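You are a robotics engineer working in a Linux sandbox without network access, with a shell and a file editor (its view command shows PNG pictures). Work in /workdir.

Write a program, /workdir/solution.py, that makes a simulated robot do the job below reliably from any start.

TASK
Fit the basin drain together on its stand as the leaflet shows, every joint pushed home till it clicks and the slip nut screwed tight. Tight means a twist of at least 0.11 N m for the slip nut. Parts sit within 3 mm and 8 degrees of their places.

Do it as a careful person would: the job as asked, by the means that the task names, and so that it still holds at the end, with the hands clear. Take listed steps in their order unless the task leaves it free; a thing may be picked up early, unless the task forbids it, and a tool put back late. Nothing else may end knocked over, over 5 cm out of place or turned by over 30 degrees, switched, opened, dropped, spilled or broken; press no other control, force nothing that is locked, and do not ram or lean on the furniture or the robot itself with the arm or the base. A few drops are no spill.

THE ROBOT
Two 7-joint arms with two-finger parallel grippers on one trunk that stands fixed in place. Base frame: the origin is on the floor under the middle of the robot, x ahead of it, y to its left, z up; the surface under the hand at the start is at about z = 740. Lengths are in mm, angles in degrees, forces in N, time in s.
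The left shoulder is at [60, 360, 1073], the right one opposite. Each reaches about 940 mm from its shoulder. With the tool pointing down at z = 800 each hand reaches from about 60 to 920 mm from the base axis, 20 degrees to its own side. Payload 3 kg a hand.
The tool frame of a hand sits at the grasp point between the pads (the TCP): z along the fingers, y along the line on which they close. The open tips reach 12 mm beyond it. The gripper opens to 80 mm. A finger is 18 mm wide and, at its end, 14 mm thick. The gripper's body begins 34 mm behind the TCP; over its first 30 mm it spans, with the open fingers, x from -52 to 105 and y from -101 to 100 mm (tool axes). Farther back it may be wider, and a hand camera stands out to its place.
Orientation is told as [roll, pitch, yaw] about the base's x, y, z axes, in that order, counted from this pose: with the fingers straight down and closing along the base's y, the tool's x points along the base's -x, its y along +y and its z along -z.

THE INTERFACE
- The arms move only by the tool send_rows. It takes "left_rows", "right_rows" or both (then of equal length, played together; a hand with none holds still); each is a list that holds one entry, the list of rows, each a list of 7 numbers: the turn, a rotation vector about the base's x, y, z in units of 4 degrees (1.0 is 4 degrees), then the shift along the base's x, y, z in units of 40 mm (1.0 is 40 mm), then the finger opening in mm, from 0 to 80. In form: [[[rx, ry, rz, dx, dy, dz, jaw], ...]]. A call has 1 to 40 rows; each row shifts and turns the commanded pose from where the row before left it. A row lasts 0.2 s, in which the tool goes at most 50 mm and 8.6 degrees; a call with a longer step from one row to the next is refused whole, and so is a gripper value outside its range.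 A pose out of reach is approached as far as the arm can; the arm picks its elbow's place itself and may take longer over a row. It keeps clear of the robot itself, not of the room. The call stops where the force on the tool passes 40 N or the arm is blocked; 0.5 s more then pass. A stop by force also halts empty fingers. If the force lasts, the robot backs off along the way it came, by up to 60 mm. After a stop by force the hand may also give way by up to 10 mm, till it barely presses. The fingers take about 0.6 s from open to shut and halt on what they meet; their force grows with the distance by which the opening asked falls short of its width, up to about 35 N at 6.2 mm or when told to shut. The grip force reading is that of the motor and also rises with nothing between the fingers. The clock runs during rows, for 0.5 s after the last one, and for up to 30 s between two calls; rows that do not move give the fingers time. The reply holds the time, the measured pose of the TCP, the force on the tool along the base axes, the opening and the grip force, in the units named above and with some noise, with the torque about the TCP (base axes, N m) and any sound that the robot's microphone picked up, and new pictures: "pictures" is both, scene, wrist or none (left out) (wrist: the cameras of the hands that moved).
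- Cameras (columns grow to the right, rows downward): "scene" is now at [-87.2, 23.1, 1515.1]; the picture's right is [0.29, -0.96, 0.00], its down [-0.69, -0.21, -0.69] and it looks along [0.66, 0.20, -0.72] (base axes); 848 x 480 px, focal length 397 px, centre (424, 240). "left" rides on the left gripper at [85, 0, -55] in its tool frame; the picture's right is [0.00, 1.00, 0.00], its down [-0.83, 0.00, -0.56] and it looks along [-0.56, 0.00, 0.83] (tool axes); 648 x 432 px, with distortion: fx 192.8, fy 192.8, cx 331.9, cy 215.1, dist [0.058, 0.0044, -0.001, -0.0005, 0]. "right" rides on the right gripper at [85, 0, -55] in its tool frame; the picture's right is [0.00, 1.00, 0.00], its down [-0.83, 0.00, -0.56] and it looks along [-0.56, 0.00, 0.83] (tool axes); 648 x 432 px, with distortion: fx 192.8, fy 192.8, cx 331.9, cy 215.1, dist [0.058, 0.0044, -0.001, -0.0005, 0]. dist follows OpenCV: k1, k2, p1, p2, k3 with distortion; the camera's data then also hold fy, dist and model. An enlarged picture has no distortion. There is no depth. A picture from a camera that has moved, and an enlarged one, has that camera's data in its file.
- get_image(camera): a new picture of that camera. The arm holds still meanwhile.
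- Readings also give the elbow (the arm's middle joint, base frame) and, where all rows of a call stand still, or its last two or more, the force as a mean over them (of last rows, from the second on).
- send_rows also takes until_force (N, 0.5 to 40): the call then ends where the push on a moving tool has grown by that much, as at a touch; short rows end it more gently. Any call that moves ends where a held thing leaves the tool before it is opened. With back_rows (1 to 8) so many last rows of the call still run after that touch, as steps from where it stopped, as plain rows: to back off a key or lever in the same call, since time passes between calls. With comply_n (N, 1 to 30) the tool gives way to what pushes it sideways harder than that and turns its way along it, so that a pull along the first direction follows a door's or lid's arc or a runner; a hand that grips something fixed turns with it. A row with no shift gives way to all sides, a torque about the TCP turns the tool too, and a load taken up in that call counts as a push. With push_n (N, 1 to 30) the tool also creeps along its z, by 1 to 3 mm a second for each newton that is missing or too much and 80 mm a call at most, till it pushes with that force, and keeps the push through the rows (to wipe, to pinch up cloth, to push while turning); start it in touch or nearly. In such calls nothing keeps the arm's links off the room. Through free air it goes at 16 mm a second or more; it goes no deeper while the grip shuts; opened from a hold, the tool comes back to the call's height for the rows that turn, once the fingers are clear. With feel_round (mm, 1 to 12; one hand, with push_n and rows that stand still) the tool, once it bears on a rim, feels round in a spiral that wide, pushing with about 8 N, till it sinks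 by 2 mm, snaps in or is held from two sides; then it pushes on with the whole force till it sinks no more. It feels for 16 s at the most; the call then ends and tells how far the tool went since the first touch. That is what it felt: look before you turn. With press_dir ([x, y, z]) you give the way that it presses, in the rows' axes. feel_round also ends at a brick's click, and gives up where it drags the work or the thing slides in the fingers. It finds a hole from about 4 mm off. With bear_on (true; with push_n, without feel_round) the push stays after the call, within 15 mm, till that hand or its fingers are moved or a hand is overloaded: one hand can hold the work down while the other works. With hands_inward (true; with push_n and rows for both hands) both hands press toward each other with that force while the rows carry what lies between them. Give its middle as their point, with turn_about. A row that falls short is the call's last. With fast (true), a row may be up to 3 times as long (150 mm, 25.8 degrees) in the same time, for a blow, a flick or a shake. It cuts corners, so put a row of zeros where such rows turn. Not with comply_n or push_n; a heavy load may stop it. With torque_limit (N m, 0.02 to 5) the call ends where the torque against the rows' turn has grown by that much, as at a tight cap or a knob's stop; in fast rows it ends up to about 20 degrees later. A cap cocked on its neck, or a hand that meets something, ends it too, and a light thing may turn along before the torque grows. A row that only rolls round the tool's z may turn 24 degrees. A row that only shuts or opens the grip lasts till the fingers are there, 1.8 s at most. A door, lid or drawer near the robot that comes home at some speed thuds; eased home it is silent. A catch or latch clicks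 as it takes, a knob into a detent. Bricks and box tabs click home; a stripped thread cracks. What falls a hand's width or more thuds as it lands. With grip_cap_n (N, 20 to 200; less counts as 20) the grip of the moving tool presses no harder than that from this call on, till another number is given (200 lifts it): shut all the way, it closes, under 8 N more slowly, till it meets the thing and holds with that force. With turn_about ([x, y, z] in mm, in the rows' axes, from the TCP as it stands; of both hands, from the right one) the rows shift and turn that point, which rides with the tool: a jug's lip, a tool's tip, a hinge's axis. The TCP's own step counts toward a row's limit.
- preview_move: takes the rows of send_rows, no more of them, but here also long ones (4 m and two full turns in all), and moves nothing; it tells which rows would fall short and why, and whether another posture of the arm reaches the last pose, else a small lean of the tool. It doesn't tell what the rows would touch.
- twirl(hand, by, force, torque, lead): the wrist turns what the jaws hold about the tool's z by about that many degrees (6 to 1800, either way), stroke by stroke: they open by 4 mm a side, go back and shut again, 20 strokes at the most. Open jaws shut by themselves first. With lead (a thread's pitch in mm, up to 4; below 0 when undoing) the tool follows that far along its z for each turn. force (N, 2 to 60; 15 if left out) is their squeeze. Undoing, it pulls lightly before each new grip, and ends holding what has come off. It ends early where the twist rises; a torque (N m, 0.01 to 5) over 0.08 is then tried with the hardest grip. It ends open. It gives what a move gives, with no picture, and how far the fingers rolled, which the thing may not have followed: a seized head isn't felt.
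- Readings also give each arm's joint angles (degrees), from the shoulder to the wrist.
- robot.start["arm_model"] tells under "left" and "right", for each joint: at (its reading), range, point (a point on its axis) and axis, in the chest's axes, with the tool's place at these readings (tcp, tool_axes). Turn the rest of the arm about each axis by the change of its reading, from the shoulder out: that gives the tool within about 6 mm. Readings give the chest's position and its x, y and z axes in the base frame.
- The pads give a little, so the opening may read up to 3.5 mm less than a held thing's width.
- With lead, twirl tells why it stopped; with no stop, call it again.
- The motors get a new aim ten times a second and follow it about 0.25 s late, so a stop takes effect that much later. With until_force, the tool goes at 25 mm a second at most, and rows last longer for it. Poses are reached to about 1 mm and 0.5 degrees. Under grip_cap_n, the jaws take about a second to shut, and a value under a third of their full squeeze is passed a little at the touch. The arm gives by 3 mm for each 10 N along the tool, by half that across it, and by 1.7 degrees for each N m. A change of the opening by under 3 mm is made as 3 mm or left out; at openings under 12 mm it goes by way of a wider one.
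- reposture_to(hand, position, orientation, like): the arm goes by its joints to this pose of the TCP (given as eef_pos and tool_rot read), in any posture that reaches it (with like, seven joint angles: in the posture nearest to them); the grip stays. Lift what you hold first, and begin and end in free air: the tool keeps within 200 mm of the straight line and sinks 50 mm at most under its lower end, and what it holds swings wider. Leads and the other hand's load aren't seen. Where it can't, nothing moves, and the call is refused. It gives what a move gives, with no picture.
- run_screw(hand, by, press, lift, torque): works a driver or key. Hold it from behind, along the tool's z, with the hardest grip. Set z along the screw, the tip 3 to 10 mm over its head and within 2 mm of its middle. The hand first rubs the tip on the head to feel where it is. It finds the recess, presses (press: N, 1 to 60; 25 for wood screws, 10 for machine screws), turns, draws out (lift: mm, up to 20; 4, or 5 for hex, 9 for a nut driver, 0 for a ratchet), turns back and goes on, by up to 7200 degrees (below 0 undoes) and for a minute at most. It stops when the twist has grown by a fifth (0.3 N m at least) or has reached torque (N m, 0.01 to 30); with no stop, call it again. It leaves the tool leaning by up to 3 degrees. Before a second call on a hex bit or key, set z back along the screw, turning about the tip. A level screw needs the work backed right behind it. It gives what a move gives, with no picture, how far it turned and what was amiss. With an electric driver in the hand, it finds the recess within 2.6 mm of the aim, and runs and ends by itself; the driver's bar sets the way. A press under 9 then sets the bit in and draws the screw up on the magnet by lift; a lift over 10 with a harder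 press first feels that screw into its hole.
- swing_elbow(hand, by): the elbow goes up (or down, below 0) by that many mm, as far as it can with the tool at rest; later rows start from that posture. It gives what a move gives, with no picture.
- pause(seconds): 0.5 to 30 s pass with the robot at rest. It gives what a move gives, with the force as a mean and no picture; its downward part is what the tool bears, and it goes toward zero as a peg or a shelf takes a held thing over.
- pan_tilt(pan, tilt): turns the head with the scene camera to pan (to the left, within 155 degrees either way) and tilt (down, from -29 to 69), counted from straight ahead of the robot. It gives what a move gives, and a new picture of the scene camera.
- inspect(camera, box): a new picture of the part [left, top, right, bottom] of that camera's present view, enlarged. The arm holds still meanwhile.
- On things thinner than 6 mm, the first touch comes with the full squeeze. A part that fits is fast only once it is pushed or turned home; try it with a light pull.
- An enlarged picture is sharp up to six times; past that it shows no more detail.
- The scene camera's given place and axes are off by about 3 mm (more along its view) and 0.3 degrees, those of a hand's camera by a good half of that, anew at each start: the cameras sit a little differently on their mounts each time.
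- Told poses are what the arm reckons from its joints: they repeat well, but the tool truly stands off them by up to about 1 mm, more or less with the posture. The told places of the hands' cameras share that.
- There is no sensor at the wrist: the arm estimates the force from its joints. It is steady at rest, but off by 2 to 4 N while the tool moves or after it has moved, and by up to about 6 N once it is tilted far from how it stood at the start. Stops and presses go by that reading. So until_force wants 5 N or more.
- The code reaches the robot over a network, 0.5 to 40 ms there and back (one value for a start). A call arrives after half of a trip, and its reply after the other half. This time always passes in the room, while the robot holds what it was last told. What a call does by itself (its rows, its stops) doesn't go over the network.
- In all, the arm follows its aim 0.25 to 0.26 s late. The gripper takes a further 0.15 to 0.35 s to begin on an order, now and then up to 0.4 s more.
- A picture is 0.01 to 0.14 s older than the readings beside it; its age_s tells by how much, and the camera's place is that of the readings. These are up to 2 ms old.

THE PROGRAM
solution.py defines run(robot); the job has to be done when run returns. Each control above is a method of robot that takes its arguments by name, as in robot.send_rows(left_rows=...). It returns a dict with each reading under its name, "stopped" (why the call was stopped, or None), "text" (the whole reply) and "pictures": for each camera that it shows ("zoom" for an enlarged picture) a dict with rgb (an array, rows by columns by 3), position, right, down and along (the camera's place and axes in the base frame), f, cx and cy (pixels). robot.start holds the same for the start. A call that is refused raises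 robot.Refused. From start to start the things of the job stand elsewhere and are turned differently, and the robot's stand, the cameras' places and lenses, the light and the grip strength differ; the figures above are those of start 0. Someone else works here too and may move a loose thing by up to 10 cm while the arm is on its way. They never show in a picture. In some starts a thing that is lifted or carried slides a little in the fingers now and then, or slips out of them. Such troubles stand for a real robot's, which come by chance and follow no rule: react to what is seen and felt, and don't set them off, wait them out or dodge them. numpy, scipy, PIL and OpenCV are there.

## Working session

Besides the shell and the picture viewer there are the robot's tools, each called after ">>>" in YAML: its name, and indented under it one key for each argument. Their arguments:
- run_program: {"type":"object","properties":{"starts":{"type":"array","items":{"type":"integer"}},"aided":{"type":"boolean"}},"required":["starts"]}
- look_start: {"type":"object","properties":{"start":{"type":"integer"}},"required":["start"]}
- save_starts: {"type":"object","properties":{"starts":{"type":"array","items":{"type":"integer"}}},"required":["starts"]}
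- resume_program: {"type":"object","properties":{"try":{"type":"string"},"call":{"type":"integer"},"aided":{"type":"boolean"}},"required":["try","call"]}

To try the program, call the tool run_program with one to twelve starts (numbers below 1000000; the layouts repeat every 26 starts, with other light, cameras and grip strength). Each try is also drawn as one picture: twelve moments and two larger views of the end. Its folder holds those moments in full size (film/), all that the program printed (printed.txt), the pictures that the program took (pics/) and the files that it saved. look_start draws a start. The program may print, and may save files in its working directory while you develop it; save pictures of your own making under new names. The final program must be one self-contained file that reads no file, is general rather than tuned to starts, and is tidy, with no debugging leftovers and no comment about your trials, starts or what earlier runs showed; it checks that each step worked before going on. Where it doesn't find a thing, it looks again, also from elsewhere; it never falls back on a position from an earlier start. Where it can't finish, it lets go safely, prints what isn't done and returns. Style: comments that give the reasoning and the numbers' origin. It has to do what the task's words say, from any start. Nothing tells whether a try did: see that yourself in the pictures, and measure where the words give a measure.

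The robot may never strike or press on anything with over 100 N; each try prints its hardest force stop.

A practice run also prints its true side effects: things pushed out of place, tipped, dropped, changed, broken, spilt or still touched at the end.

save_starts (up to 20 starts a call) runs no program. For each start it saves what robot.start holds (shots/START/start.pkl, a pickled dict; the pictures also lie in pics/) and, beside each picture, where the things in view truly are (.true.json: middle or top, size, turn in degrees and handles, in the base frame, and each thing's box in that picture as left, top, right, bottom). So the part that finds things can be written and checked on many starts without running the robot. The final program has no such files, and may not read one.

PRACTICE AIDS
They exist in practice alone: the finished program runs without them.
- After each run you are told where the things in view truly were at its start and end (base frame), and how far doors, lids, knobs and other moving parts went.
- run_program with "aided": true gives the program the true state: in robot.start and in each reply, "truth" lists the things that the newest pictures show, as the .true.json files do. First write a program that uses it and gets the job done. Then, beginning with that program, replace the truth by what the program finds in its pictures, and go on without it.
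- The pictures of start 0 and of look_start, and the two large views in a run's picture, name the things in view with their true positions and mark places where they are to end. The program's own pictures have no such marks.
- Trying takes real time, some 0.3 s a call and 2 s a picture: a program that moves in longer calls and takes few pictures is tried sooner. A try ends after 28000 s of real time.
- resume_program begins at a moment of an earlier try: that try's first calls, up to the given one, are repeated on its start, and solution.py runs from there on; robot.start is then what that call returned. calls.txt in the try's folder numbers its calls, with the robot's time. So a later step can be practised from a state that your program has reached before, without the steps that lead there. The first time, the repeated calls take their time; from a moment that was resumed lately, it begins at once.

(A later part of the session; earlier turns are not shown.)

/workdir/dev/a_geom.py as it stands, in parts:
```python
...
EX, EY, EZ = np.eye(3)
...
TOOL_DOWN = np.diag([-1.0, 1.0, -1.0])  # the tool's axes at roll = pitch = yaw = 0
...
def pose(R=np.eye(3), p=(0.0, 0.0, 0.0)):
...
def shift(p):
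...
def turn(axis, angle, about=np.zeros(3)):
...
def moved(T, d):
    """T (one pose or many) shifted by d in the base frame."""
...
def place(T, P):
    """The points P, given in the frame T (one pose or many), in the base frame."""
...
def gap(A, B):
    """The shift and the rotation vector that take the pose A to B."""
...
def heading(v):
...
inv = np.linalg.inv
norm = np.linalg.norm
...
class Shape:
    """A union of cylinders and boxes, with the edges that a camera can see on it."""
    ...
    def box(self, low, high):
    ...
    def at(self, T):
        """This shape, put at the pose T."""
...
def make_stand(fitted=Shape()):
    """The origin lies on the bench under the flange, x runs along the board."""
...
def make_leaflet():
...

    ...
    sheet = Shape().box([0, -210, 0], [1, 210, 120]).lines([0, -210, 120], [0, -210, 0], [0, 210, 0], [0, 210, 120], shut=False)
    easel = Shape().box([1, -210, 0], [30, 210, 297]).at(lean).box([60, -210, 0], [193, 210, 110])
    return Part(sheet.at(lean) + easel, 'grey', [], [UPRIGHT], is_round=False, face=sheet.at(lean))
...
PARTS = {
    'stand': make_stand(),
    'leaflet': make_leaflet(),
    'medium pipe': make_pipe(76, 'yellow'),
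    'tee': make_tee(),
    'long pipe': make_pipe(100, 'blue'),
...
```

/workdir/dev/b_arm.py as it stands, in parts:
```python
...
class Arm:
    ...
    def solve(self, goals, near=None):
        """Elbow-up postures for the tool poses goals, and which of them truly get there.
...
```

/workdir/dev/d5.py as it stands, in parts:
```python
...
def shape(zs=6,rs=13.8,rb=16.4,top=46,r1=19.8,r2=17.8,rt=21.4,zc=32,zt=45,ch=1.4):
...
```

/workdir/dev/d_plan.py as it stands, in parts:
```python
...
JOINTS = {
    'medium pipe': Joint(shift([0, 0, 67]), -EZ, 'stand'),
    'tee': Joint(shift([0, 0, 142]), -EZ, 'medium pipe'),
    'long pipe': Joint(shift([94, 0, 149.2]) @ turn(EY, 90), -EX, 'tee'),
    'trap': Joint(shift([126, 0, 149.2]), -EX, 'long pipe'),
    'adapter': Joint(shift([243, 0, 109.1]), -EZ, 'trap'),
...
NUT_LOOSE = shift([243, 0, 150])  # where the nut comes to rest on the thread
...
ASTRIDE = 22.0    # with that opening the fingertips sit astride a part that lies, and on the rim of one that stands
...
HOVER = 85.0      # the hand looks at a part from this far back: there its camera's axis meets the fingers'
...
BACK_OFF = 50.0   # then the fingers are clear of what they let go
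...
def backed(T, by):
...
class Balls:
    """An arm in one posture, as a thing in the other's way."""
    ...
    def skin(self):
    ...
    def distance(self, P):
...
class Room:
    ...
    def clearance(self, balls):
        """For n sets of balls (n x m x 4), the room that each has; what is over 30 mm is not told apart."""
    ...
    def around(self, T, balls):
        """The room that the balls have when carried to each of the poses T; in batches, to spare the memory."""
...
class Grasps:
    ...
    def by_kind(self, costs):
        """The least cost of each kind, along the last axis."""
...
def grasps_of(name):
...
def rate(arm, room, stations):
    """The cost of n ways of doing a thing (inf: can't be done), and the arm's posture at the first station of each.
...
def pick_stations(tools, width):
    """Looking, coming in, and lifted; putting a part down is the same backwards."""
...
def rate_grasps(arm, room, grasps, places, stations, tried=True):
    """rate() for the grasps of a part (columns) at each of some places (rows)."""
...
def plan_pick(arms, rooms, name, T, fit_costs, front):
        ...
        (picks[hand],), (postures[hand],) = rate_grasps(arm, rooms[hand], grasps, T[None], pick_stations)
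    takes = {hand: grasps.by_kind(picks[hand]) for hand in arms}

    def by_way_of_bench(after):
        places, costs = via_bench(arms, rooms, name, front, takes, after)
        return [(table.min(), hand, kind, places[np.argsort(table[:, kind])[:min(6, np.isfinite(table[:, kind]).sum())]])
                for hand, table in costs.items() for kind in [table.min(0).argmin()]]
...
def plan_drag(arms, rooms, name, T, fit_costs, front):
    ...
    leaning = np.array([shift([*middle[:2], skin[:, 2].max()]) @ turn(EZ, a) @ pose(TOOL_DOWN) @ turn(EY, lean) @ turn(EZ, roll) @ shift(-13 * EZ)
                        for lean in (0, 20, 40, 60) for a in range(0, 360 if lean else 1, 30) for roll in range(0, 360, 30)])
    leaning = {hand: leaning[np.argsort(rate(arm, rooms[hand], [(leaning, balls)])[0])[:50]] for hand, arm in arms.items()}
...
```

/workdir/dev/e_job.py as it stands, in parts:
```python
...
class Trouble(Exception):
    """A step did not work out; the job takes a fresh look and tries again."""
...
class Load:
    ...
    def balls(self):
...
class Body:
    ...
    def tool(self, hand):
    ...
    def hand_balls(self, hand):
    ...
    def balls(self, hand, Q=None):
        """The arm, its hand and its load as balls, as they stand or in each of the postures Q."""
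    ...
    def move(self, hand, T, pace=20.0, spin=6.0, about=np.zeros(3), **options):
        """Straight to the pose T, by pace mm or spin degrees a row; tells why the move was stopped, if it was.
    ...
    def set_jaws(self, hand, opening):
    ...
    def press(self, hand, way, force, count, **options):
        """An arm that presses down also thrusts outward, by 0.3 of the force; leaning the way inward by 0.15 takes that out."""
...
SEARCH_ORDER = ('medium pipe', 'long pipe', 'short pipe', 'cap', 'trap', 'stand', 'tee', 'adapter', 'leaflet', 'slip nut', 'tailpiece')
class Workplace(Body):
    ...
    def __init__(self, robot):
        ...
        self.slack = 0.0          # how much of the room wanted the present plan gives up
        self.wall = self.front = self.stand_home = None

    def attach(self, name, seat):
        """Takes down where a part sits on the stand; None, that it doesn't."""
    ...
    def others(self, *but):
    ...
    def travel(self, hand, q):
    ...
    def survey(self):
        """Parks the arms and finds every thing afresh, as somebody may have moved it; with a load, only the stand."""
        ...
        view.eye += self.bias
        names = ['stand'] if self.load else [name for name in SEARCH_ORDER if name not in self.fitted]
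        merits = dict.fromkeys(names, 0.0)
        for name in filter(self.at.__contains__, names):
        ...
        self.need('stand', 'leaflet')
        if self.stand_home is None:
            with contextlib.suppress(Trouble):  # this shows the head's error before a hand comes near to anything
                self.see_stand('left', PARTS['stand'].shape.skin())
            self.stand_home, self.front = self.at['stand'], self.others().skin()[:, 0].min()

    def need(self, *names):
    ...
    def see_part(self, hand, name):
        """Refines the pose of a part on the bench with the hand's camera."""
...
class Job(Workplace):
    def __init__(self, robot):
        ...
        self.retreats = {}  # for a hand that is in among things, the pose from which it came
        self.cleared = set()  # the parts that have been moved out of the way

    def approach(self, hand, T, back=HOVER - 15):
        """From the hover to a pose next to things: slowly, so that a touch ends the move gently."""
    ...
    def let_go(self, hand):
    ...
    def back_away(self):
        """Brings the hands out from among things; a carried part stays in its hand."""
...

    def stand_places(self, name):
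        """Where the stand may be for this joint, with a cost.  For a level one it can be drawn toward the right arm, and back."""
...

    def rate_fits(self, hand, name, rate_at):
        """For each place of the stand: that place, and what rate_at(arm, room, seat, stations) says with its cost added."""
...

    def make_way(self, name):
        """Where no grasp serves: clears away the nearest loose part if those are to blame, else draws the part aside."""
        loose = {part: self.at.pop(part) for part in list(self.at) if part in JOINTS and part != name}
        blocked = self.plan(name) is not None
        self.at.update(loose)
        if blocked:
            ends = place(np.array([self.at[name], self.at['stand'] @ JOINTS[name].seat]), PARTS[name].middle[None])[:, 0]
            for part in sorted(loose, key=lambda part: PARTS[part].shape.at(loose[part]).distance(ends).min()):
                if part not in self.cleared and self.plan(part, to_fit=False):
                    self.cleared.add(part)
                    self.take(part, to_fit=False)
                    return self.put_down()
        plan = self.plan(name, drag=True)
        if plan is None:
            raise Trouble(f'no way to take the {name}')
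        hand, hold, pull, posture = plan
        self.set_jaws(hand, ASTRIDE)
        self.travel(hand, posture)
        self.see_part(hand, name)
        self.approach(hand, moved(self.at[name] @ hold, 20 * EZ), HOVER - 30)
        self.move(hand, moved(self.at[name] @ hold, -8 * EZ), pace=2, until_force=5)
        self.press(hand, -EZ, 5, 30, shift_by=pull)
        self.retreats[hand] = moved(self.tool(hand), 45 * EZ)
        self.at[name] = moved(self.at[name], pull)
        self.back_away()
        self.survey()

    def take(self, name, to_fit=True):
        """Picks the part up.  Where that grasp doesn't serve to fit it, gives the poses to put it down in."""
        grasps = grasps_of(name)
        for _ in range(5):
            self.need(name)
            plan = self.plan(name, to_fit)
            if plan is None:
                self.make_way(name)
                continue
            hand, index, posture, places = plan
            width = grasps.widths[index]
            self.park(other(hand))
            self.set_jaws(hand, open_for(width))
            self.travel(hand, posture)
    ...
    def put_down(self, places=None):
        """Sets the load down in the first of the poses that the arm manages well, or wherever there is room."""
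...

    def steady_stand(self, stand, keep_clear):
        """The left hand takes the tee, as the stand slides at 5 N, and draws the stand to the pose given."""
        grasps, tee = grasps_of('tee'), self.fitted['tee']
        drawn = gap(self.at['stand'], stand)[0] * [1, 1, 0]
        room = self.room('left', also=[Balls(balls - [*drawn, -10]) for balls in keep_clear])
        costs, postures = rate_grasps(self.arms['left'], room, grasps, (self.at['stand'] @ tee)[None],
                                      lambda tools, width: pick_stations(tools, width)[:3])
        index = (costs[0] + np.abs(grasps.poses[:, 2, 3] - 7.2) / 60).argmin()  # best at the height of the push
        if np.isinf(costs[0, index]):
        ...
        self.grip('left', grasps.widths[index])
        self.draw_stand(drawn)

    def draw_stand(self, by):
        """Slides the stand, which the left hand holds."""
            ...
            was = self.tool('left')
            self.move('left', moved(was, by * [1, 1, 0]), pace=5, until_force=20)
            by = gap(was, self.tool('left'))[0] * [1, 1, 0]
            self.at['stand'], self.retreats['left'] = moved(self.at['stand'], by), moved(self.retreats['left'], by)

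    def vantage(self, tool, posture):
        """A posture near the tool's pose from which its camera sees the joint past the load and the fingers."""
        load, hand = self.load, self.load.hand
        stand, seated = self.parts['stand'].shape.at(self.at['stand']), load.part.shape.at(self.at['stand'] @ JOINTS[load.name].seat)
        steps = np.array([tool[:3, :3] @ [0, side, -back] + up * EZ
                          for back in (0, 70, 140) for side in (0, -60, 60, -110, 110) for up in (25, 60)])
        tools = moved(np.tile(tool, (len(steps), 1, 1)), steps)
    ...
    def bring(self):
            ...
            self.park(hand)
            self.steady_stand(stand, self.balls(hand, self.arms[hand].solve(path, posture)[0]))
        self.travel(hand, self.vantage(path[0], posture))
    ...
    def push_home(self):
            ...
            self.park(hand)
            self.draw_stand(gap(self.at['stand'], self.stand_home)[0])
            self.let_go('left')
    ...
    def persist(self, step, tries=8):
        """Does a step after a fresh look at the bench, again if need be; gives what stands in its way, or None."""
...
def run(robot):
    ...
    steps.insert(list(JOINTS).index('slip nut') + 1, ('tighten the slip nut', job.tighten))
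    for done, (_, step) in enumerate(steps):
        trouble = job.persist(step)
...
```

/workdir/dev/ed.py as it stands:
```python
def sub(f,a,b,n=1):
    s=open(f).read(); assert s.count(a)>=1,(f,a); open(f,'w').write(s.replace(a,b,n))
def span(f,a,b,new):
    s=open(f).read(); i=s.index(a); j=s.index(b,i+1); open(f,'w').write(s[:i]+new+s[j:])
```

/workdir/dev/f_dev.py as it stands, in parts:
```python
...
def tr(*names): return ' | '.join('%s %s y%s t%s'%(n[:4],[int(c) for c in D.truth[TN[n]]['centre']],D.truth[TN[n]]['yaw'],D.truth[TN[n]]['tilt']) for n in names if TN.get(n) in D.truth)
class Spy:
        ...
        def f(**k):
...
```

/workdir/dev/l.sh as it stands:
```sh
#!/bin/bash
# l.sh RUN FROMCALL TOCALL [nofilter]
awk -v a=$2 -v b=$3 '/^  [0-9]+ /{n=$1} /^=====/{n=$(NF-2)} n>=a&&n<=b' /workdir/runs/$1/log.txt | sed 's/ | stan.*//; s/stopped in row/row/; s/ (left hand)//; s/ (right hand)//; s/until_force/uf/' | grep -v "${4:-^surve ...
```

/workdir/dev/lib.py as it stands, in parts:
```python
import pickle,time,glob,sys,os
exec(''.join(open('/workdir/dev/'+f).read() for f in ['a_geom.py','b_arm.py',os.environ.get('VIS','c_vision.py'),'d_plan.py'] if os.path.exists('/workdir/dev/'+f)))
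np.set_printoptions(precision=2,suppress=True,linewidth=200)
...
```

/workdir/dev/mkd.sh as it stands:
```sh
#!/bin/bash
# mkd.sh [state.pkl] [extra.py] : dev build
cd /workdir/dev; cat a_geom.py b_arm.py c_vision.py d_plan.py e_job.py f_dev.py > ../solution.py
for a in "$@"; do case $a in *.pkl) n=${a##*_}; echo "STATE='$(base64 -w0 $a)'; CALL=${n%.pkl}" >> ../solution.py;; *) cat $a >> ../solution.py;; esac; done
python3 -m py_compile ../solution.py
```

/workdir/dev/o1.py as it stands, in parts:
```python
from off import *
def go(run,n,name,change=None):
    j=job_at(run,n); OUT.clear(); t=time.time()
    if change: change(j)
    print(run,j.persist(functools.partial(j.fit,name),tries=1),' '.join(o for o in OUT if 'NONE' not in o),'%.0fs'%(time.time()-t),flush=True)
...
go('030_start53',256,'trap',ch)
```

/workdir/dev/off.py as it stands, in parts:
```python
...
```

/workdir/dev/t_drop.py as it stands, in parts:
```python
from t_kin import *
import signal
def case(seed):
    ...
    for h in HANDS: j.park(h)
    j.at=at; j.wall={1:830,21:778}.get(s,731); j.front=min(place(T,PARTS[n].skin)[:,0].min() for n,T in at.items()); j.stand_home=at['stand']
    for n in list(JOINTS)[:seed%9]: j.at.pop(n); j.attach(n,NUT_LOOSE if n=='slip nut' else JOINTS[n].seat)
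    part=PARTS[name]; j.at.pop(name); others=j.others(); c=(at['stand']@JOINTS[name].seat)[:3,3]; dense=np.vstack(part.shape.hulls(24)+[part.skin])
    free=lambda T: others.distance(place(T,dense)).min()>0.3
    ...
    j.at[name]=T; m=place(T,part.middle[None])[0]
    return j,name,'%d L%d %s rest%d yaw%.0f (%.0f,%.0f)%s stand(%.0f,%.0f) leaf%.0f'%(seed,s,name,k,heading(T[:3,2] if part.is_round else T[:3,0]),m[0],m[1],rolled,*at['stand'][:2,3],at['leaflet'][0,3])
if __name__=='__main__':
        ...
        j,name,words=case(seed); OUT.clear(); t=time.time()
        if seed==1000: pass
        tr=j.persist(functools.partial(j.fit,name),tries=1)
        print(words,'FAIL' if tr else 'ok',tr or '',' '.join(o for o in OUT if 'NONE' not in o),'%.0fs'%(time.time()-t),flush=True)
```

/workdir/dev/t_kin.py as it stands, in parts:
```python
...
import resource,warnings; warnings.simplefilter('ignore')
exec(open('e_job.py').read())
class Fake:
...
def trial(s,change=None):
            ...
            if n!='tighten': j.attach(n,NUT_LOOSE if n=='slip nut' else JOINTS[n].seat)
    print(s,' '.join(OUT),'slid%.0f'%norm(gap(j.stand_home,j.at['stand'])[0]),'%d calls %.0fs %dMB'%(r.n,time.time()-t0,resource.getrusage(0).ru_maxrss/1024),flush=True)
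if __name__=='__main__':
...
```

```bash
cd /workdir/dev; python3 - <<'E'
from lib import *
for run in sorted(glob.glob('../runs/03[012]_start*')):
    try: tr=pickle.load(open(run+'/truths.pkl','rb'))
    except: continue
    t=[v['leaflet'] for v in tr.values() if 'leaflet' in v]
    fs=sorted(glob.glob(run+'/state_*.pkl'),key=lambda f:int(f.split('_')[-1][:-4]))
    if not t or len(fs)<3: continue
    t=t[0]; O=shift([*t['centre'][:2],740])@turn(EZ,t['yaw']+90)@shift([-96.5,0,0])
    A=[inv(O)@pickle.load(open(f,'rb'))[0]['at']['leaflet'] for f in fs[1:]]
    print(run[8:],O[:2,3].round(),t['yaw']+90,'first',A[0][:2,3].round(),'%.0f'%heading(A[0][:3,0]),'x later',[int(a[0,3]) for a in A[1:]])
E
```

```text
030_start0 [903. 217.] -18.0 first [-10.  -8.] 0 x later [-11, -13, -11, -13, -8, -12, -7, -11, -10]
030_start10 [929. 136.] -6.0 first [-11.  -8.] -0 x later [-10, -10, -11, -11, -11, -14, -6, -8, -11]
030_start11 [1019.  199.] -1.0 first [-18.  -3.] 1 x later [-15, -15, -17, -13, -17, -12, -15, -16, -16]
030_start14 [950. 256.] 0.0 first [-14.  -1.] 0 x later [-14, -19, -16, -15, -12, -14, -12, -16, -13]
030_start17 [932. 170.] 5.0 first [-17.  -4.] 0 x later [-16, -18, -13, -6, -4, -7, -8, -8, -9]
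030_start19 [889. 190.] 6.0 first [-16.  -1.] -0 x later [-18, -15, -15, -16, -16, -17, -12, -14, -18]
030_start2 [848. 242.] -1.0 first [-12.  -2.] -1 x later [-16, -7, -13, -12, -13, -12, -12, -9, -10]
030_start3 [928. 171.] 3.0 first [-13.  -7.] 1 x later [-19, -14, -9, -8, -6, -5, -5, -14, -3]
030_start4 [874.  72.] -11.0 first [-8. -4.] -0 x later [-9, -12, -11, -6, -4, -5, -5, -6, -4]
030_start53 [974. 348.] -10.0 first [-8. -9.] 1 x later [-12, -6, -5]
030_start68 [1006.  208.] 3.0 first [-17.  -5.] -1 x later [-18, -11, -9, -13, -21, -9, -9, -11, -15]
030_start9 [952. 135.] -8.0 first [-17.  -9.] 1 x later [-15, -15, -16, -9, -9, -9, -9, -11, -8]
031_start105 [974. 348.] -10.0 first [-13.  -7.] -0 x later [-14, -11, -10, -12, -13, -11, -11, -10, -15]
031_start116 [1022.  184.] -11.0 first [-15.  -8.] -0 x later [-17, -15, -12, -13, -13, -14, -11, -14, -14]
031_start117 [913. 228.] 8.0 first [-14.   0.] -1 x later [-14, -10, -13, -10, -12, -15, -7, -12, -7]
031_start119 [936. 158.] 5.0 first [-19.  -6.] 0 x later [-19, -15, -22, -12, -13, -15, -15, -13, -12]
031_start120 [1006.  208.] 3.0 first [-19.  -7.] 0 x later [-17, -18, -22, -18, -21, -16, -16, -20, -18]
031_start121 [932. 170.] 5.0 first [-19.   5.] 0 x later [-21, -19, -17, -20, -16, -18, -18, -21, -18]
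031_start122 [874. 170.] 17.0 first [-17.   0.] -0 x later [-15, -17, -16, -14, -12, -17, -17, -17, -13]
031_start124 [936. 214.] -4.0 first [-22. -13.] -0 x later [-23, -18, -22, -20, -17, -19, -19, -18, -19]
031_start125 [920. 232.] 7.0 first [-18.   2.] -1 x later [-16, -19, -17, -6, -6, -7, -7, -7, -16]
031_start127 [911. 118.] 1.0 first [-17.   1.] -0 x later [-15, -11, -15, -16, -15, -17, -17, -14, -16]
031_start128 [969. 147.] -2.0 first [-16.   4.] 0 x later [-14, -17, -19, -4, -8, -8, -8, -8, -10]
031_start129 [1019.  176.] 14.0 first [-15.  -1.] 0 x later [-17, -16, -16, -15, -17, -16, -16, -16, -15]
032_start120 [1006.  208.] 3.0 first [-20.  -6.] 1 x later [-17, -19, -19, -20, -15, -18, -18, -18, -19]
032_start130 [903. 217.] -18.0 first [-11. -13.] 0 x later [-18, -12, -14, -13, -10, -12, -12, -12, 146]
032_start131 [974. 348.] -10.0 first [-18. -13.] 1 x later [-17, -20, -17, -12, -9, -11, -8, -11, -9]
032_start132 [848. 242.] -1.0 first [-7. -2.] -0 x later [-10, -8, -11, -8, -6, -7, -7, -9, -7]
032_start133 [928. 171.] 3.0 first [-17.  -4.] 0 x later [-15, -13]
032_start134 [874.  72.] -11.0 first [-12.  -6.] -1 x later [-14, -9, -10, -11, -13, -11, -11, -10, -11]
032_start135 [927. 212.] -11.0 first [-12.  -5.] -1 x later [-11, -11, -11, -12, -11, -11, -11, -10, -11]
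032_start136 [882. 125.] -2.0 first [-16.  -4.] -0 x later [-14, -16, -14, -16, -15, -15, -15, -16, -16]
```

```bash
cd /workdir/runs/032_start133; grep "leaflet" log.txt | head -3; ls *.jpg | head -5; python3 -c "
import cv2,glob
f=sorted(glob.glob('v00*.jpg'))[0]; im=cv2.imread(f); print(f,im.shape); cv2.imwrite('/workdir/dev/m.png',cv2.resize(im[0:220,600:1150],None,fx=2,fy=2))"
```

```text
search leaflet v007 m0.82 [941.9 171.2 806.9] err 1.8s
v007.jpg
v008.jpg
v012.jpg
v017.jpg
v019.jpg
v007.jpg (480, 1458, 3)
```

View /workdir/dev/m.png

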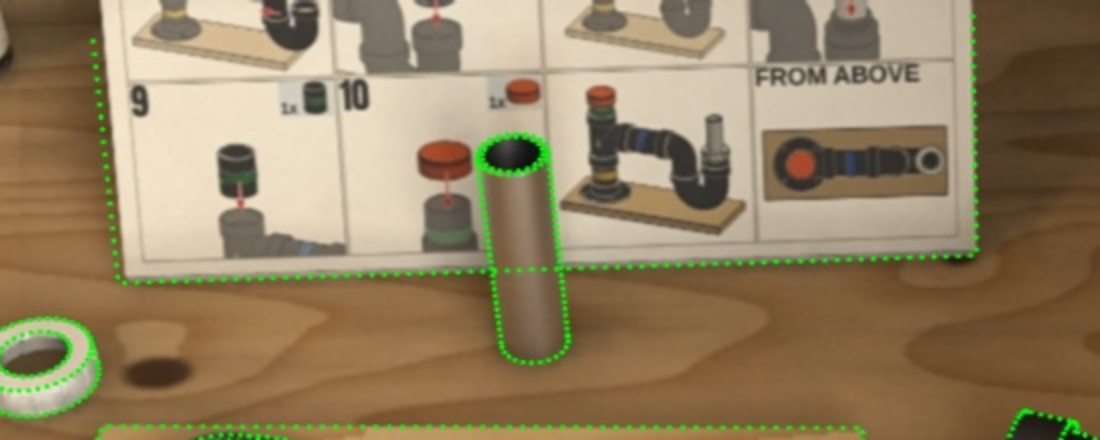

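```bash
cd /workdir/dev; cat > e1.py <<'E'
from ed import *
sub('a_geom.py','Shape().box([1, -210, 0], [30, 210, 297])','Shape().box([1, -210, 16], [30, 210, 297])')
sub('e_job.py','''        names = ['stand'] if self.load else [name for name in SEARCH_ORDER if name not in self.fitted]
''','''        settled = {*self.fitted, *{'leaflet'} & set(self.at)}  # later on, the drain hides too much of the leaflet
        names = ['stand'] if self.load else [name for name in SEARCH_ORDER if name not in settled]
''')
sub('off.py',"    return j","    if run<'033': j.at['leaflet']=moved(j.at['leaflet'],[15,4,740-j.at['leaflet'][2,3]])\n    return j")
sub('t_drop.py','from t_kin import *','from off import *')
span('t_drop.py','    rng=np','    part=PARTS[name]','''    rng=np.random.default_rng(seed); name=list(JOINTS)[seed%9]
    runs=[r for r in sorted(glob.glob('../runs/03[012]_start*')) if len(glob.glob(r+'/state_*'))>=10]; run=runs[int(rng.integers(len(runs)))][8:]
    ns=sorted(int(f.split('_')[-1][:-4]) for f in glob.glob('../runs/%s/state_*.pkl'%run)); j=job_at(run,ns[1]); s=int(run[9:])%26; at=j.at
    j.fitted={}; j.parts['stand']=make_stand(); at.setdefault('medium pipe',None)
    for n in list(JOINTS)[:seed%9]: j.at.pop(n); j.attach(n,NUT_LOOSE if n=='slip nut' else JOINTS[n].seat)
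''')
E
python3 e1.py; sed -i '1s/.*/from off import *\nfrom rec import records/' o1.py
export OMP_NUM_THREADS=1; (timeout 570 python3 o1.py > o1.txt 2>&1 &) ; timeout 500 python3 t_drop.py $(seq 0 30) > o2.txt 2>&1; cat o1.txt o2.txt | cut -c1-260
```

```text
032_start133 no way to take the long pipe  46s
[[636.6 -70.  768.3]]
030_start53 None tra:r d37 9s
0 L1 medium pipe rest1 yaw-113 (889,401) stand(745,388) leaf969 ok  med:l 2s
1 L15 tee rest2 yaw112 (835,438) stand(791,303) leaf932 ok  tee:l> tee:l 4s
2 L1 long pipe rest1 yaw96 (884,266) stand(745,388) leaf969 ok  lon:l> lon:r d35 d37 21s
3 L0 trap rest0 yaw127 (851,213) stand(721,288) leaf904 ok  drag:('left', [6.0, 34.0, 0.0]) drag:('left', [6.0, 34.0, 0.0]) drag:('left', [-33.0, 187.0, 0.0]) (unreached) tra:l> tra:r 121s
```

```bash
cd /workdir/dev; pgrep -af "t_drop|o1.py"; cat o2.txt | cut -c1-200; cat > o2.py <<'E'
from off import *
import t_drop
def probe(j,name):
    T=j.at[name]; part=PARTS[name]; middle=place(T,part.middle[None])[0]; skin=place(T,part.skin); balls=hand_balls(ASTRIDE)
    print(name,middle,'leaflet',j.at['leaflet'][:3,3],heading(j.at['leaflet'][:3,0]))
    for hand,arm in j.arms.items():
        room=j.room(hand,name)
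        for lean in (20,30,40,50,60,70):
            L=np.array([shift([*middle[:2], skin[:, 2].max()]) @ turn(EZ, a) @ pose(TOOL_DOWN) @ turn(EY, lean) @ turn(EZ, roll) @ shift(-13 * EZ) for a in range(0, 360, 15) for roll in range(0, 360, 15)])
            Q,ok=arm.solve(L); free=room.around(L,balls)>0; c=rate(arm,room,[(L,balls)])[0]
            print(hand,lean,'reach',ok.sum(),'free',free.sum(),'both',(ok&free).sum(),'rate',np.isfinite(c).sum(),'%.1f'%c.min())
            if hand=='left' and lean in(40,50):
                B=arm.balls(Q[ok&free])[1]
                for q,b in list(zip(Q[ok&free],B))[::6]:
                    c=room.clearance(b[:,None]); print('   ',q.round(),c.argmin(),'%.0f'%c.min(),b[c.argmin()])
j=job_at('032_start133',77); j.at['long pipe']=shift([915,82,0])@turn(EZ,3)@PARTS['long pipe'].rests[1]; probe(j,'long pipe')
E
timeout 200 python3 o2.py
```

```text
0 L1 medium pipe rest1 yaw-113 (889,401) stand(745,388) leaf969 ok  med:l 2s
1 L15 tee rest2 yaw112 (835,438) stand(791,303) leaf932 ok  tee:l> tee:l 4s
2 L1 long pipe rest1 yaw96 (884,266) stand(745,388) leaf969 ok  lon:l> lon:r d35 d37 21s
3 L0 trap rest0 yaw127 (851,213) stand(721,288) leaf904 ok  drag:('left', [6.0, 34.0, 0.0]) drag:('left', [6.0, 34.0, 0.0]) drag:('left', [-33.0, 187.0, 0.0]) (unreached) tra:l> tra:r 121s
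long pipe [915.    82.   764.13] leaflet [927.39 169.87 740.  ] 3.094810216135718
left 20 reach 0 free 88 both 0 rate 0 inf
left 30 reach 0 free 108 both 0 rate 0 inf
left 40 reach 71 free 103 both 23 rate 0 inf
    [   4.   85.   31.   40.  -29.   21. -204.] 12 -57 [757.21 242.64 893.4   62.  ]
    [22. 81. -7. 43.  7. 16. 92.] 12 -47 [735.81 211.12 902.18  62.  ]
    [  19.   82.   -2.   38.  -27.   24. -185.] 12 -12 [759.42 196.07 944.91  62.  ]
    [ 22.  82.  -9.  38. -17.  23.   7.] 12 -16 [754.27 194.77 940.58  62.  ]
left 50 reach 116 free 63 both 21 rate 10 1.8
    [  11.   82.    8.   44.  -43.    5. -190.] 12 -47 [762.6  238.42 906.84  62.  ]
    [ 34.  84. -32.  47.   7.   8.  96.] 12 -30 [728.62 194.19 908.41  62.  ]
    [  27.   85.  -20.   36.  -33.   27. -167.] 11 17 [675.11  82.43 854.99  62.  ]
    [ 27.  85. -19.  36. -35.  27. -62.] 11 17 [675.12  83.19 855.35  62.  ]
left 60 reach 111 free 13 both 2 rate 2 1.8
left 70 reach 53 free 12 both 3 rate 3 2.1
right 20 reach 0 free 88 both 0 rate 0 inf
right 30 reach 0 free 108 both 0 rate 0 inf
right 40 reach 0 free 103 both 0 rate 0 inf
right 50 reach 0 free 63 both 0 rate 0 inf
right 60 reach 0 free 13 both 0 rate 0 inf
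right 70 reach 0 free 12 both 0 rate 0 inf
```

```bash
cd /workdir/dev; cat > e1.py <<'E'
from ed import *
sub('d_plan.py','for lean in (0, 20, 40, 60) for a in range(0, 360 if lean else 1, 30) for roll in range(0, 360, 30)])','for lean in (0, 15, 30, 42, 54, 66) for a in range(0, 360 if lean else 1, 15) for roll in range(0, 360, 15)])')
sub('t_drop.py','''        if seed==1000: pass
''','''        if os.environ.get('V'): print(words,flush=True)
''')
E
python3 e1.py; export OMP_NUM_THREADS=1; (timeout 280 python3 o1.py > o1.txt 2>&1 &) ; V=1 timeout -s INT 240 python3 -m cProfile -s cumtime t_drop.py 4 2>&1 | cut -c1-150 | head -40; cat o1.txt | cut -c1-250
```

```text
4 L24 adapter rest2 yaw-61 (879,179) stand(771,279) leaf968
         22998550 function calls (22983800 primitive calls) in 239.861 seconds

   Ordered by: cumulative time

   ncalls  tottime  percall  cumtime  percall filename:lineno(function)
    383/1    0.056    0.000  239.898  239.898 {built-in method builtins.exec}
        1    0.000    0.000  239.898  239.898 t_drop.py:1(<module>)
        1    0.000    0.000  239.015  239.015 <string>:800(persist)
        1    0.000    0.000  238.956  238.956 <string>:727(fit)
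        1    0.000    0.000  238.956  238.956 <string>:498(take)
       10    0.001    0.000  237.074   23.707 <string>:460(plan)
      507    0.300    0.001  230.455    0.455 <string>:883(rate)
      168    0.104    0.001  215.205    1.281 <string>:928(rate_grasps)
       15    0.000    0.000  195.190   13.013 t_kin.py:26(new)
       12    0.001    0.000  173.539   14.462 <string>:978(plan_pick)
     1931   42.934    0.022  172.972    0.090 <string>:425(solve)
       36    0.009    0.000  170.557    4.738 <string>:951(via_bench)
       96    0.040    0.000  169.290    1.763 <string>:958(at_places)
        3    0.001    0.000  139.731   46.577 <string>:471(make_way)
     4666    0.379    0.000   57.501    0.012 <string>:820(around)
    42650   54.222    0.001   57.149    0.001 <string>:405(chain)
    24151   10.941    0.000   54.293    0.002 <string>:809(clearance)
       32    0.001    0.000   41.629    1.301 <string>:454(fit_costs)
       63    0.001    0.000   41.626    0.661 <string>:445(rate_fits)
       32    0.000    0.000   41.364    1.293 <string>:457(<lambda>)
   108670   30.250    0.000   38.911    0.000 <string>:167(distance)
    38645   26.700    0.001   27.270    0.001 _linalg.py:1689(svd)
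        3    0.150    0.050   21.650    7.217 <string>:1026(plan_drag)
    66559   19.277    0.000   20.294    0.000 _linalg.py:382(solve)
  1142658   19.166    0.000   19.166    0.000 {method 'reduce' of 'numpy.ufunc' objects}
   288110    0.238    0.000    9.528    0.000 {method 'sum' of 'numpy.ndarray' objects}
   288110    0.127    0.000    9.290    0.000 _methods.py:49(_sum)
    44884    2.551    0.000    5.240    0.000 numeric.py:1556(cross)
    22390    1.702    0.000    4.880    0.000 <string>:782(balls_at)
   113987    0.099    0.000    3.845    0.000 {method 'min' of 'numpy.ndarray' objects}
   113987    0.051    0.000    3.746    0.000 _methods.py:45(_amin)
    39746    3.484    0.000    3.740    0.000 _linalg.py:2380(det)
   147908    0.127    0.000    3.661    0.000 {method 'max' of 'numpy.ndarray' objects}
   147908    0.062    0.000    3.533    0.000 _methods.py:41(_amax)
032_start133 None drag:('left', [-95.0, -165.0, 0.0]) lon:r 54s
[[636.6 -70.  768.3]]
030_start53 None tra:r d37 13s
```

```bash
cd /workdir/dev; export OMP_NUM_THREADS=1; (seq 4 57 | timeout 1700 xargs -P2 -n1 timeout 400 python3 t_drop.py > o2.txt 2>&1 ; echo done >> o2.txt) & sleep 575; cut -c1-230 o2.txt
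```

```text
5 L23 tailpiece rest1 yaw-90 (816,-86) stand(755,290) leaf909 ok  tai:r 6s
6 L13 slip nut rest0 yaw0 (887,14) stand(757,308) leaf915 FAIL no way to take the slip nut  62s
7 L5 short pipe rest0 yaw0 (876,197) stand(724,279) leaf930 ok  drag:('left', [-35.0, 0.0, 0.0]) sho:l 75s
8 L24 cap rest0 yaw0 (866,241) stand(771,279) leaf968 FAIL no way to take the cap  54s
9 L12 medium pipe rest1 yaw168 (919,365) stand(797,282) leaf1021 ok  med:l 4s
10 L16 tee rest2 yaw81 (854,407) stand(810,285) leaf1001 ok  tee:l 2s
11 L17 long pipe rest1 yaw71 (885,277) stand(741,281) leaf930 ok  drag:('left', [-35.0, 61.0, 0.0]) drag:('left', [-17.0, 30.0, 0.0]) lon:l> lon:r 154s
13 L2 adapter rest2 yaw-170 (863,-33) stand(745,284) leaf855 ok  ada:r 17s
14 L17 tailpiece rest1 yaw-136 (897,-111) stand(741,281) leaf930 ok  tai:r 12s
15 L4 slip nut rest0 yaw0 (859,162) stand(739,271) leaf876 FAIL no way to take the slip nut  40s
12 L20 trap rest1 yaw-125 (852,67) stand(799,303) leaf928 ok  drag:('right', [-33.0, -187.0, 0.0]) tra:r sho:l sho:l tra:r d105 d99 115s
17 L25 cap rest0 yaw0 (889,249) stand(774,288) leaf1020 FAIL no way to take the cap  51s
18 L2 medium pipe rest1 yaw-43 (824,436)R stand(745,284) leaf855 ok  med:l 3s
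19 L18 tee rest1 yaw-155 (776,419) stand(730,283) leaf872 ok  tee:l> tee:l 9s
16 L17 short pipe rest0 yaw0 (875,180) stand(743,280) leaf928 FAIL no way to take the short pipe  76s
```

```bash
cd /workdir/dev; pkill xargs; pkill -f t_drop.py; sort -n o2.txt | cut -c1-150 | tail -n +16; cat > e1.py <<'E'
from ed import *
f='e_job.py'
sub(f,'''        self.wall = self.front = self.stand_home = None
''','''        self.wall = self.front = None  # the y of the wall on the left, and the x from which on the bench is known to be
''')
sub(f,'if self.stand_home is None:','if self.front is None:')
sub(f,"self.stand_home, self.front = self.at['stand'], self.others().skin()[:, 0].min()","self.front = self.others().skin()[:, 0].min()")
sub(f,'''        self.cleared = set()  # the parts that have been moved out of the way
''','''        self.cleared = set()  # the parts that have been moved out of the way
        self.drawn = np.zeros(3)  # how far the stand has been drawn from its place
''')
span(f,'    def stand_places(','    def rate_fits(','''    def stand_slides(self, by, *but):
        """Whether the stand has room to be drawn that far."""
        feet = place(self.at['stand'], np.mgrid[-70:276:23, -65:66:26, 15:16].reshape(3, -1).T)
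        swept = np.vstack([feet + share * by for share in np.linspace(1, 0, int(norm(by) / 35), endpoint=False)])
        return self.others('stand', *but).distance(swept).min() > 8 and swept[:, 0].min() > self.front - 20

    def stand_places(self, name):
        """Where the stand may be for this joint, with a cost.  For a level one it can be drawn toward the right arm, and back."""
        stand = self.at['stand']
        pulls = [(stand @ turn(EZ, angle))[:3, 0] * by for angle in (0, -25, -50) for by in (36, 71, 106) if JOINTS[name].level]
        return [(stand, 0.0)] + [(moved(stand, by), 0.5 + norm(by) / 100) for by in pulls if self.stand_slides(by, name)]

''')
span(f,'    def make_way(','    def take(','''    def make_way(self, name):
        """Where no grasp serves: clears away the nearest loose part if those are to blame, else draws the part or the stand aside."""
        def clear_away(drag):
            loose = {part: self.at.pop(part) for part in list(self.at) if part in JOINTS and part != name}
            blocked = self.plan(name, drag=drag)
            self.at.update(loose)
            ends = place(np.array([self.at[name], self.at['stand'] @ JOINTS[name].seat]), PARTS[name].middle[None])[:, 0]
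            for part in sorted(loose, key=lambda part: PARTS[part].shape.at(loose[part]).distance(ends).min()) if blocked else ():
                if part not in self.cleared and self.plan(part, to_fit=False):
                    self.cleared.add(part)
                    self.take(part, to_fit=False)
                    self.put_down()
                    return True
            return False

        if not (clear_away(False) or self.stand_aside(name, False) or self.drag(name) or clear_away(True) or self.stand_aside(name, True)):
            raise Trouble(f'no way to take the {name}')
        self.survey()

    def drag(self, name):
        """Draws the part with the fingertips to where it is better placed; False if that can't be done."""
        plan = self.plan(name, drag=True)
        if plan is None:
            return False
        hand, hold, pull, posture = plan
        self.set_jaws(hand, ASTRIDE)
        self.travel(hand, posture)
        self.see_part(hand, name)
        self.approach(hand, moved(self.at[name] @ hold, 20 * EZ), HOVER - 30)
        self.move(hand, moved(self.at[name] @ hold, -8 * EZ), pace=2, until_force=5)
        self.press(hand, -EZ, 5, 40, shift_by=pull)
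        self.retreats[hand] = moved(self.tool(hand), 45 * EZ)
        self.at[name] = moved(self.at[name], pull)
        self.back_away()
        return True

    def stand_aside(self, name, drag):
        """The drain may keep the arm from a part that fell behind it: draws the stand nearer if that helps."""
        stand = self.at['stand']
        for by in np.array([[-80, 0, 0], [-140, 0, 0], [-110, 110, 0], [-110, -110, 0], [-30, 170, 0]]) if 'tee' in self.fitted else ():
            if self.stand_slides(by):
                self.at['stand'] = moved(stand, by)
                helps = self.plan(name, drag=drag)
                self.at['stand'] = stand
                if helps:
                    self.slide_stand(by)
                    return True
        return False

''')
sub(f,'''    def steady_stand(self, stand, keep_clear):
        """The left hand takes the tee, as the stand slides at 5 N, and draws the stand to the pose given."""
        grasps, tee = grasps_of('tee'), self.fitted['tee']
        drawn = gap(self.at['stand'], stand)[0] * [1, 1, 0]
        room = self.room('left', also=[Balls(balls - [*drawn, -10]) for balls in keep_clear])
''','''    def steady_stand(self, by, keep_clear=()):
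        """The left hand takes the tee, as the stand slides at 5 N, and draws the stand that far."""
        grasps, tee = grasps_of('tee'), self.fitted['tee']
        room = self.room('left', also=[Balls(balls - [*by, -10]) for balls in keep_clear])
''')
sub(f,'''        self.draw_stand(drawn)
''','''        self.draw_stand(by)
''')
sub(f,'''            self.move('left', moved(was, by * [1, 1, 0]), pace=5, until_force=20)
''','''            self.move('left', moved(was, by), pace=5, until_force=20)
''')
sub(f,'''moved(self.retreats['left'], by)
''','''moved(self.retreats['left'], by)
            self.drawn += by

    def slide_stand(self, by):
        if norm(by) > 20:
            self.steady_stand(by)
            self.let_go('left')
''')
sub(f,"self.steady_stand(stand, self.balls(","self.steady_stand(gap(self.at['stand'], stand)[0], self.balls(")
sub(f,"self.draw_stand(gap(self.at['stand'], self.stand_home)[0])","self.draw_stand(-self.drawn)")
sub(f,'''    for done, (_, step) in enumerate(steps):''','''    steps.append(('put the stand back', lambda: job.slide_stand(-job.drawn)))
    for done, (_, step) in enumerate(steps):''')
sub(f,'''        for _ in range(5):
            self.need(name)''','''        for _ in range(6):
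            self.need(name)''')
sub('d_plan.py','''    takes = {hand: grasps.by_kind(picks[hand]) for hand in arms}

    def by_way''','''    takes = {hand: grasps.by_kind(picks[hand]) for hand in arms}
    if np.isinf(list(takes.values())).all():
        return None

    def by_way''')
sub('t_kin.py',"; j.stand_home=at['stand']","")
sub('t_kin.py',"'slid%.0f'%norm(gap(j.stand_home,j.at['stand'])[0])","'slid%.0f'%norm(j.drawn)")
sub('t_drop.py',"tr=j.persist(functools.partial(j.fit,name),tries=1)","tr=j.persist(functools.partial(j.fit,name),tries=1) or j.persist(lambda: j.slide_stand(-j.drawn),tries=1)")
E
python3 e1.py; export OMP_NUM_THREADS=1; echo 6 8 15 16 17 4 | tr ' ' '\n' | timeout 560 xargs -P2 -n1 timeout 400 python3 t_drop.py 2>&1 | cut -c1-230
```

```text
19 L18 tee rest1 yaw-155 (776,419) stand(730,283) leaf872 ok  tee:l> tee:l 9s
20 L2 long pipe rest0 yaw0 (849,97) stand(745,284) leaf855 ok  lon:l> lon:r 32s
21 L16 trap rest1 yaw61 (947,295) stand(810,285) leaf1004 FAIL no way to take the trap  60s
22 L16 adapter rest1 yaw145 (897,-79) stand(810,285) leaf1001 FAIL no settled way to take the adapter drag:('right', [-120.0, 0.0, 0.0]) drag:('right'
23 L10 tailpiece rest1 yaw145 (796,-22) stand(783,335) leaf932 ok  tai:r 3s
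24 L1 slip nut rest1 yaw113 (887,147) stand(746,386) leaf975 FAIL no way to take the slip nut  19s
25 L16 short pipe rest0 yaw0 (960,174) stand(807,288) leaf1002 FAIL no way to take the short pipe  47s
26 L1 cap rest0 yaw0 (873,289) stand(745,388) leaf969 FAIL no way to take the cap  45s
27 L0 medium pipe rest1 yaw-166 (868,221)R stand(720,293) leaf906 ok  med:l 3s
28 L21 tee rest1 yaw18 (870,213) stand(719,353) leaf917 ok  drag:('left', [-12.0, 69.0, 0.0]) tee:l> tee:l 37s
29 L5 long pipe rest1 yaw-140 (859,331) stand(724,279) leaf930 ok  lon:l> tai:l tai:l lon:l> lon:r 51s
8 L24 cap rest0 yaw0 (866,241) stand(771,279) leaf968 ok  cap:l d140 cap:l d140 35s
15 L4 slip nut rest0 yaw0 (859,162) stand(739,271) leaf876 FAIL no way to take the slip nut  48s
16 L17 short pipe rest0 yaw0 (875,180) stand(743,280) leaf928 ok  sho:l d80 sho:l (unreached) d80 (unreached) 33s
17 L25 cap rest0 yaw0 (889,249) stand(774,288) leaf1020 ok  cap:l d156 cap:l d156 46s
6 L13 slip nut rest0 yaw0 (887,14) stand(757,308) leaf915 ok  drag:('left', [-66.0, 24.0, 0.0]) d173 drag:('left', [-66.0, 24.0, 0.0]) sli:l d173 180s
4 L24 adapter rest2 yaw-61 (879,179) stand(771,279) leaf968 ok  drag:('left', [6.0, 34.0, 0.0]) drag:('left', [-18.0, -30.0, 0.0]) ada:l> d173 ada:l> ada:r d173 113s
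```

```bash
cd /workdir/dev; cat > e1.py <<'E'
from ed import *
sub('e_job.py','''        costs, postures = rate_grasps(self.arms['left'], room, grasps, (self.at['stand'] @ tee)[None],
                                      lambda tools, width: pick_stations(tools, width)[:3])
''','''
        def stations(tools, width):  # where the stand has been drawn to, only the arm's reach and its wrist count
            wrist = hand_balls(width)[-3:]
            return pick_stations(tools, width)[:3] + [(backed(moved(tools, by), back), wrist) for back in (0, BACK_OFF)]

        costs, postures = rate_grasps(self.arms['left'], room, grasps, (self.at['stand'] @ tee)[None], stations)
''')
E
python3 e1.py; python3 - <<'E'
import pickle
st,m,n=pickle.load(open('/workdir/runs/032_start133/state_77.pkl','rb')); del st['at']['leaflet']; st['jaws']={'left':73.1,'right':0}
pickle.dump((st,m,n),open('/workdir/dev/state_110.pkl','wb'))
E
echo "STOP='trap'" > x.py; cat stop.py; ./mkd.sh state_110.pkl stop.py x.py
```

```text
_p2=Job.persist
def persist(self,step,tries=8):
    if getattr(step,'args',[''])[0] in(STOP,) and not D.skip: raise SystemError('stop')
    return _p2(self,step,3)
Job.persist=persist
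```

>>> resume_program:
  try: "032_start133"
  call: 110
  aided: true

```text
start 133: the program ran to its end; ended at 451 s after 81 calls; force stops 0; side effects: none; picture: runs/033_start133/film.png
truly, at the start (base frame, mm): drain stand middle [725.0, 187.0, 763.0], turned -90.0 degrees; chrome tailpiece middle [873.0, 174.0, 795.0], turned -13.0 degrees; medium drain pipe middle [709.0, 478.0, 764.0], turned 172.0 degrees; sanitary tee middle [597.0, 419.0, 768.0], turned -179.0 degrees; long drain pipe middle [604.0, 213.0, 764.0], turned 122.0 degrees; drain trap middle [677.0, -102.0, 769.0], turned 161.0 degrees; trap adapter middle [616.0, 308.0, 763.0], turned -93.0 degrees; slip nut middle [843.0, 404.0, 748.0], turned -107.0 degrees; short drain pipe middle [608.0, 55.0, 769.0], turned -89.0 degrees; test cap middle [724.0, 575.0, 750.0], turned 33.0 degrees
truly, at the end (base frame, mm): drain stand middle [725.0, 189.0, 763.0], turned -90.0 degrees; chrome tailpiece middle [873.0, 174.0, 795.0], turned -13.0 degrees; medium drain pipe middle [725.0, 291.0, 807.0], turned 90.0 degrees; sanitary tee middle [725.0, 274.0, 882.0], turned -90.0 degrees; long drain pipe middle [725.0, 197.0, 889.0], turned 0.0 degrees; drain trap middle [607.0, -139.0, 768.0], turned 91.0 degrees; trap adapter middle [616.0, 308.0, 763.0], turned -93.0 degrees; slip nut middle [843.0, 404.0, 748.0], turned -107.0 degrees; short drain pipe middle [607.0, 54.0, 769.0], turned -89.0 degrees; test cap middle [724.0, 575.0, 750.0], turned 33.0 degrees; leaflet middle [1024.0, 176.0, 873.0], turned -87.0 degrees; pipe cement can middle [1110.0, 520.0, 789.0], turned -80.0 degrees
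call last):
  File "solution.py", line 2089, in run
    try: _run(spy)
         ~~~~^^^^^
  File "solution.py", line 1968, in run
    trouble = job.persist(step)
  File "solution.py", line 2095, in persist
    if getattr(step,'args',[''])[0] in(STOP,) and not D.skip: raise SystemError('stop')
                                                              ^^^^^^^^^^^^^^^^^^^^^^^^^
SystemError: stop
```

```bash
cd /workdir/dev; W=190 ./l.sh 033_start133 110 160 '^survey\|repo\|^settle\|^hold' | head -60
```

```text
===== long pipe call 110 cpu 1
search long pipe v112 m0.69 [914.2 77.5 764.1] err[-0.8 -4.5 1.1] 0.4s
search leaflet v112 m0.83 [956.9 166.8 793.9] err 2.0s
plan long pipe None 0.1s
plan long pipe None 0.1s
plan long pipe None 0.1s
plan long pipe None 0.1s
drag ('left', array([ -95. , -164.5, 0. ]), array([ 33., 60., -17., 69., -64., 23., -126.])) 5.2s
 113 send l t235 [ 450.1 480.2 1170.1] [ 0.2 -0.1 0. ] F [ 0.4 -0.2 -1.6] w22.0 
search long pipe v116 m0.81 [916.3 80.2 763.5] err[ 1.3 -1.8 0.5] 0.4s
 117 send l t240 [862.8 66.4 862.8] [-44.2 34.8 136. ] F [ 1. 1.3 -0.3] w22.0 
 118 send l t243 {'uf': 14} [906.2 77.3 831. ] [-44.2 34.8 136. ] F [0.5 0.9 0.1] w22.0 long [915, 82, 763] y-177.0 t90
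 119 send l t246 {'uf': 5} [906.6 76.8 809.8] [-44.6 35.1 135.7] F [1.1 1.4 2.3] w22.0 ['row 14: FORCE'] long [916, 82, 763] y-177.0 t90
 120 send l t255 {'push_n': 5} [806. -85.6 779.3] [-43.6 35.1 136.1] F [1.3 4.1 3.8] w22.0 long [904, 68, 763] y-171.0 t90
 121 send l t256 [805.8 -85.3 822.4] [-44.5 35.3 136. ] F [ 0.5 1.6 -0.1] w22.0 
search long pipe v126 m0.71 [904.2 66.7 764.1] err[ 0.2 -1.3 1.1] 0.4s
search trap v126 m0.83 [ 607. -141.5 768.2] err[ 0. -2.5 0.2] 3.3s
plan long pipe None 0.1s
plan long pipe None 0.1s
plan long pipe None 0.1s
plan long pipe None 0.1s
drag ('left', array([ -60. , -103.9, 0. ]), array([ 34., 59., -17., 71., -65., 24., -124.])) 7.2s
search long pipe v129 m0.80 [904.7 66.3 763.5] err[ 0.7 -1.7 0.5] 0.3s
 130 send l t298 [850.8 52.2 863.5] [-44.2 35. 136.1] F [-0.5 1.8 0.5] w22.0 
 131 send l t301 {'uf': 14} [895.8 64. 829.5] [-44. 34.8 135.8] F [-0.5 0.9 0.3] w22.0 long [904, 68, 763] y-171.0 t90
 132 send l t302 [894.3 63.3 830.4] [-44.1 34.9 136.2] F [0.9 0.9 0.4] w22.0 
 133 send l t305 {'uf': 5} [894.5 63.3 808.4] [-44. 34.9 136.2] F [0.5 1.4 1.8] w22.0 ['row 15: FORCE'] long [904, 68, 763] y-171.0 t90
 134 send l t310 {'push_n': 5} [864.8 17.8 786.5] [-44. 34.8 136.2] F [0.8 2.5 0. ] w22.0 ['the left forearm leant on something, up to 14 N', 'row 19: the arm was blocked'] long [899, 64, 76
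 135 send l t311 [864.9 18.3 831.6] [-44. 34.8 136.2] F [ 1.3 1.3 -0.3] w22.0 
search long pipe v139 m0.70 [899.6 62.2 764.1] err[ 0.6 -1.8 1.1] 0.4s
plan long pipe None 0.1s
plan long pipe None 0.1s
plan long pipe None 0.1s
plan long pipe None 0.1s
drag ('left', array([ -60. , -103.9, 0. ]), array([ 32., 59., -18., 70., -64., 21., -126.])) 10.0s
search long pipe v142 m0.85 [899.8 62.4 763.6] err[ 0.8 -1.6 0.6] 0.3s
 143 send l t351 [864.5 79.6 863. ] [-44.1 34.9 136.3] F [0.5 1.5 0.3] w22.0 
 144 send l t354 {'uf': 14} [906.9 91.4 829.7] [-44.4 35.1 136.1] F [0.8 0.8 1. ] w22.0 long [899, 64, 763] y-169.0 t90
 145 send l t357 {'uf': 5} [907.4 90.9 809.7] [-44.2 35.2 136.2] F [0.4 1.2 2.4] w22.0 ['row 14: FORCE'] long [899, 64, 763] y-169.0 t90
 146 send l t366 {'push_n': 5} [847.5 -12.9 809.6] [-44.3 35.3 136.2] F [2.8 3.8 6.7] w21.7 long [840, -38, 763] y-169.0 t90
 147 send l t367 [846.8 -12.9 852. ] [-44.2 35.1 136.2] F [1.4 1.7 0.4] w22.0 
plan long pipe ('right', 'hold', array([-0.8, 2.9, 37. ]), 'z', array([ 0.3, 0.1, -1. ]), 'q', array([ 29., 59., -13., 66., 12., 42., 94.]), None) 0.3s
 152 send r t378 [ 449.7 -330.3 1150. ] [-0.1 0.1 -0.1] F [ 1. -2.3 0.2] w67.9 
search long pipe v155 m0.87 [839.6 -37.3 763.1] err[0.6 1.7 0.1] 0.3s
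 156 send r t384 [828.9 -76.7 833. ] [ 14.9 -0.1 -78.9] F [ 1.8 -1.3 -0.2] w67.9 
 157 send r t388 {'uf': 14} [845. -74.2 766.2] [ 15. 0.4 -78.9] F [ 1. -2.2 0.9] w67.9 long [839, -39, 763] y-169.0 t90
 158 send r t388 [846.5 -73.6 765.8] [ 15.4 -0.2 -78.9] F [ 0.8 -1.5 0.3] w67.9 
 159 send r t390 [846.5 -73.6 765.5] [ 15.4 -0.2 -78.9] F [ 0.7 -0.8 -0.7] w46.9 
 160 send r t392 [846.7 -73.7 805.9] [ 15. -0.1 -78.9] F [ 2.5 -1.7 -0.5] w46.9 
```

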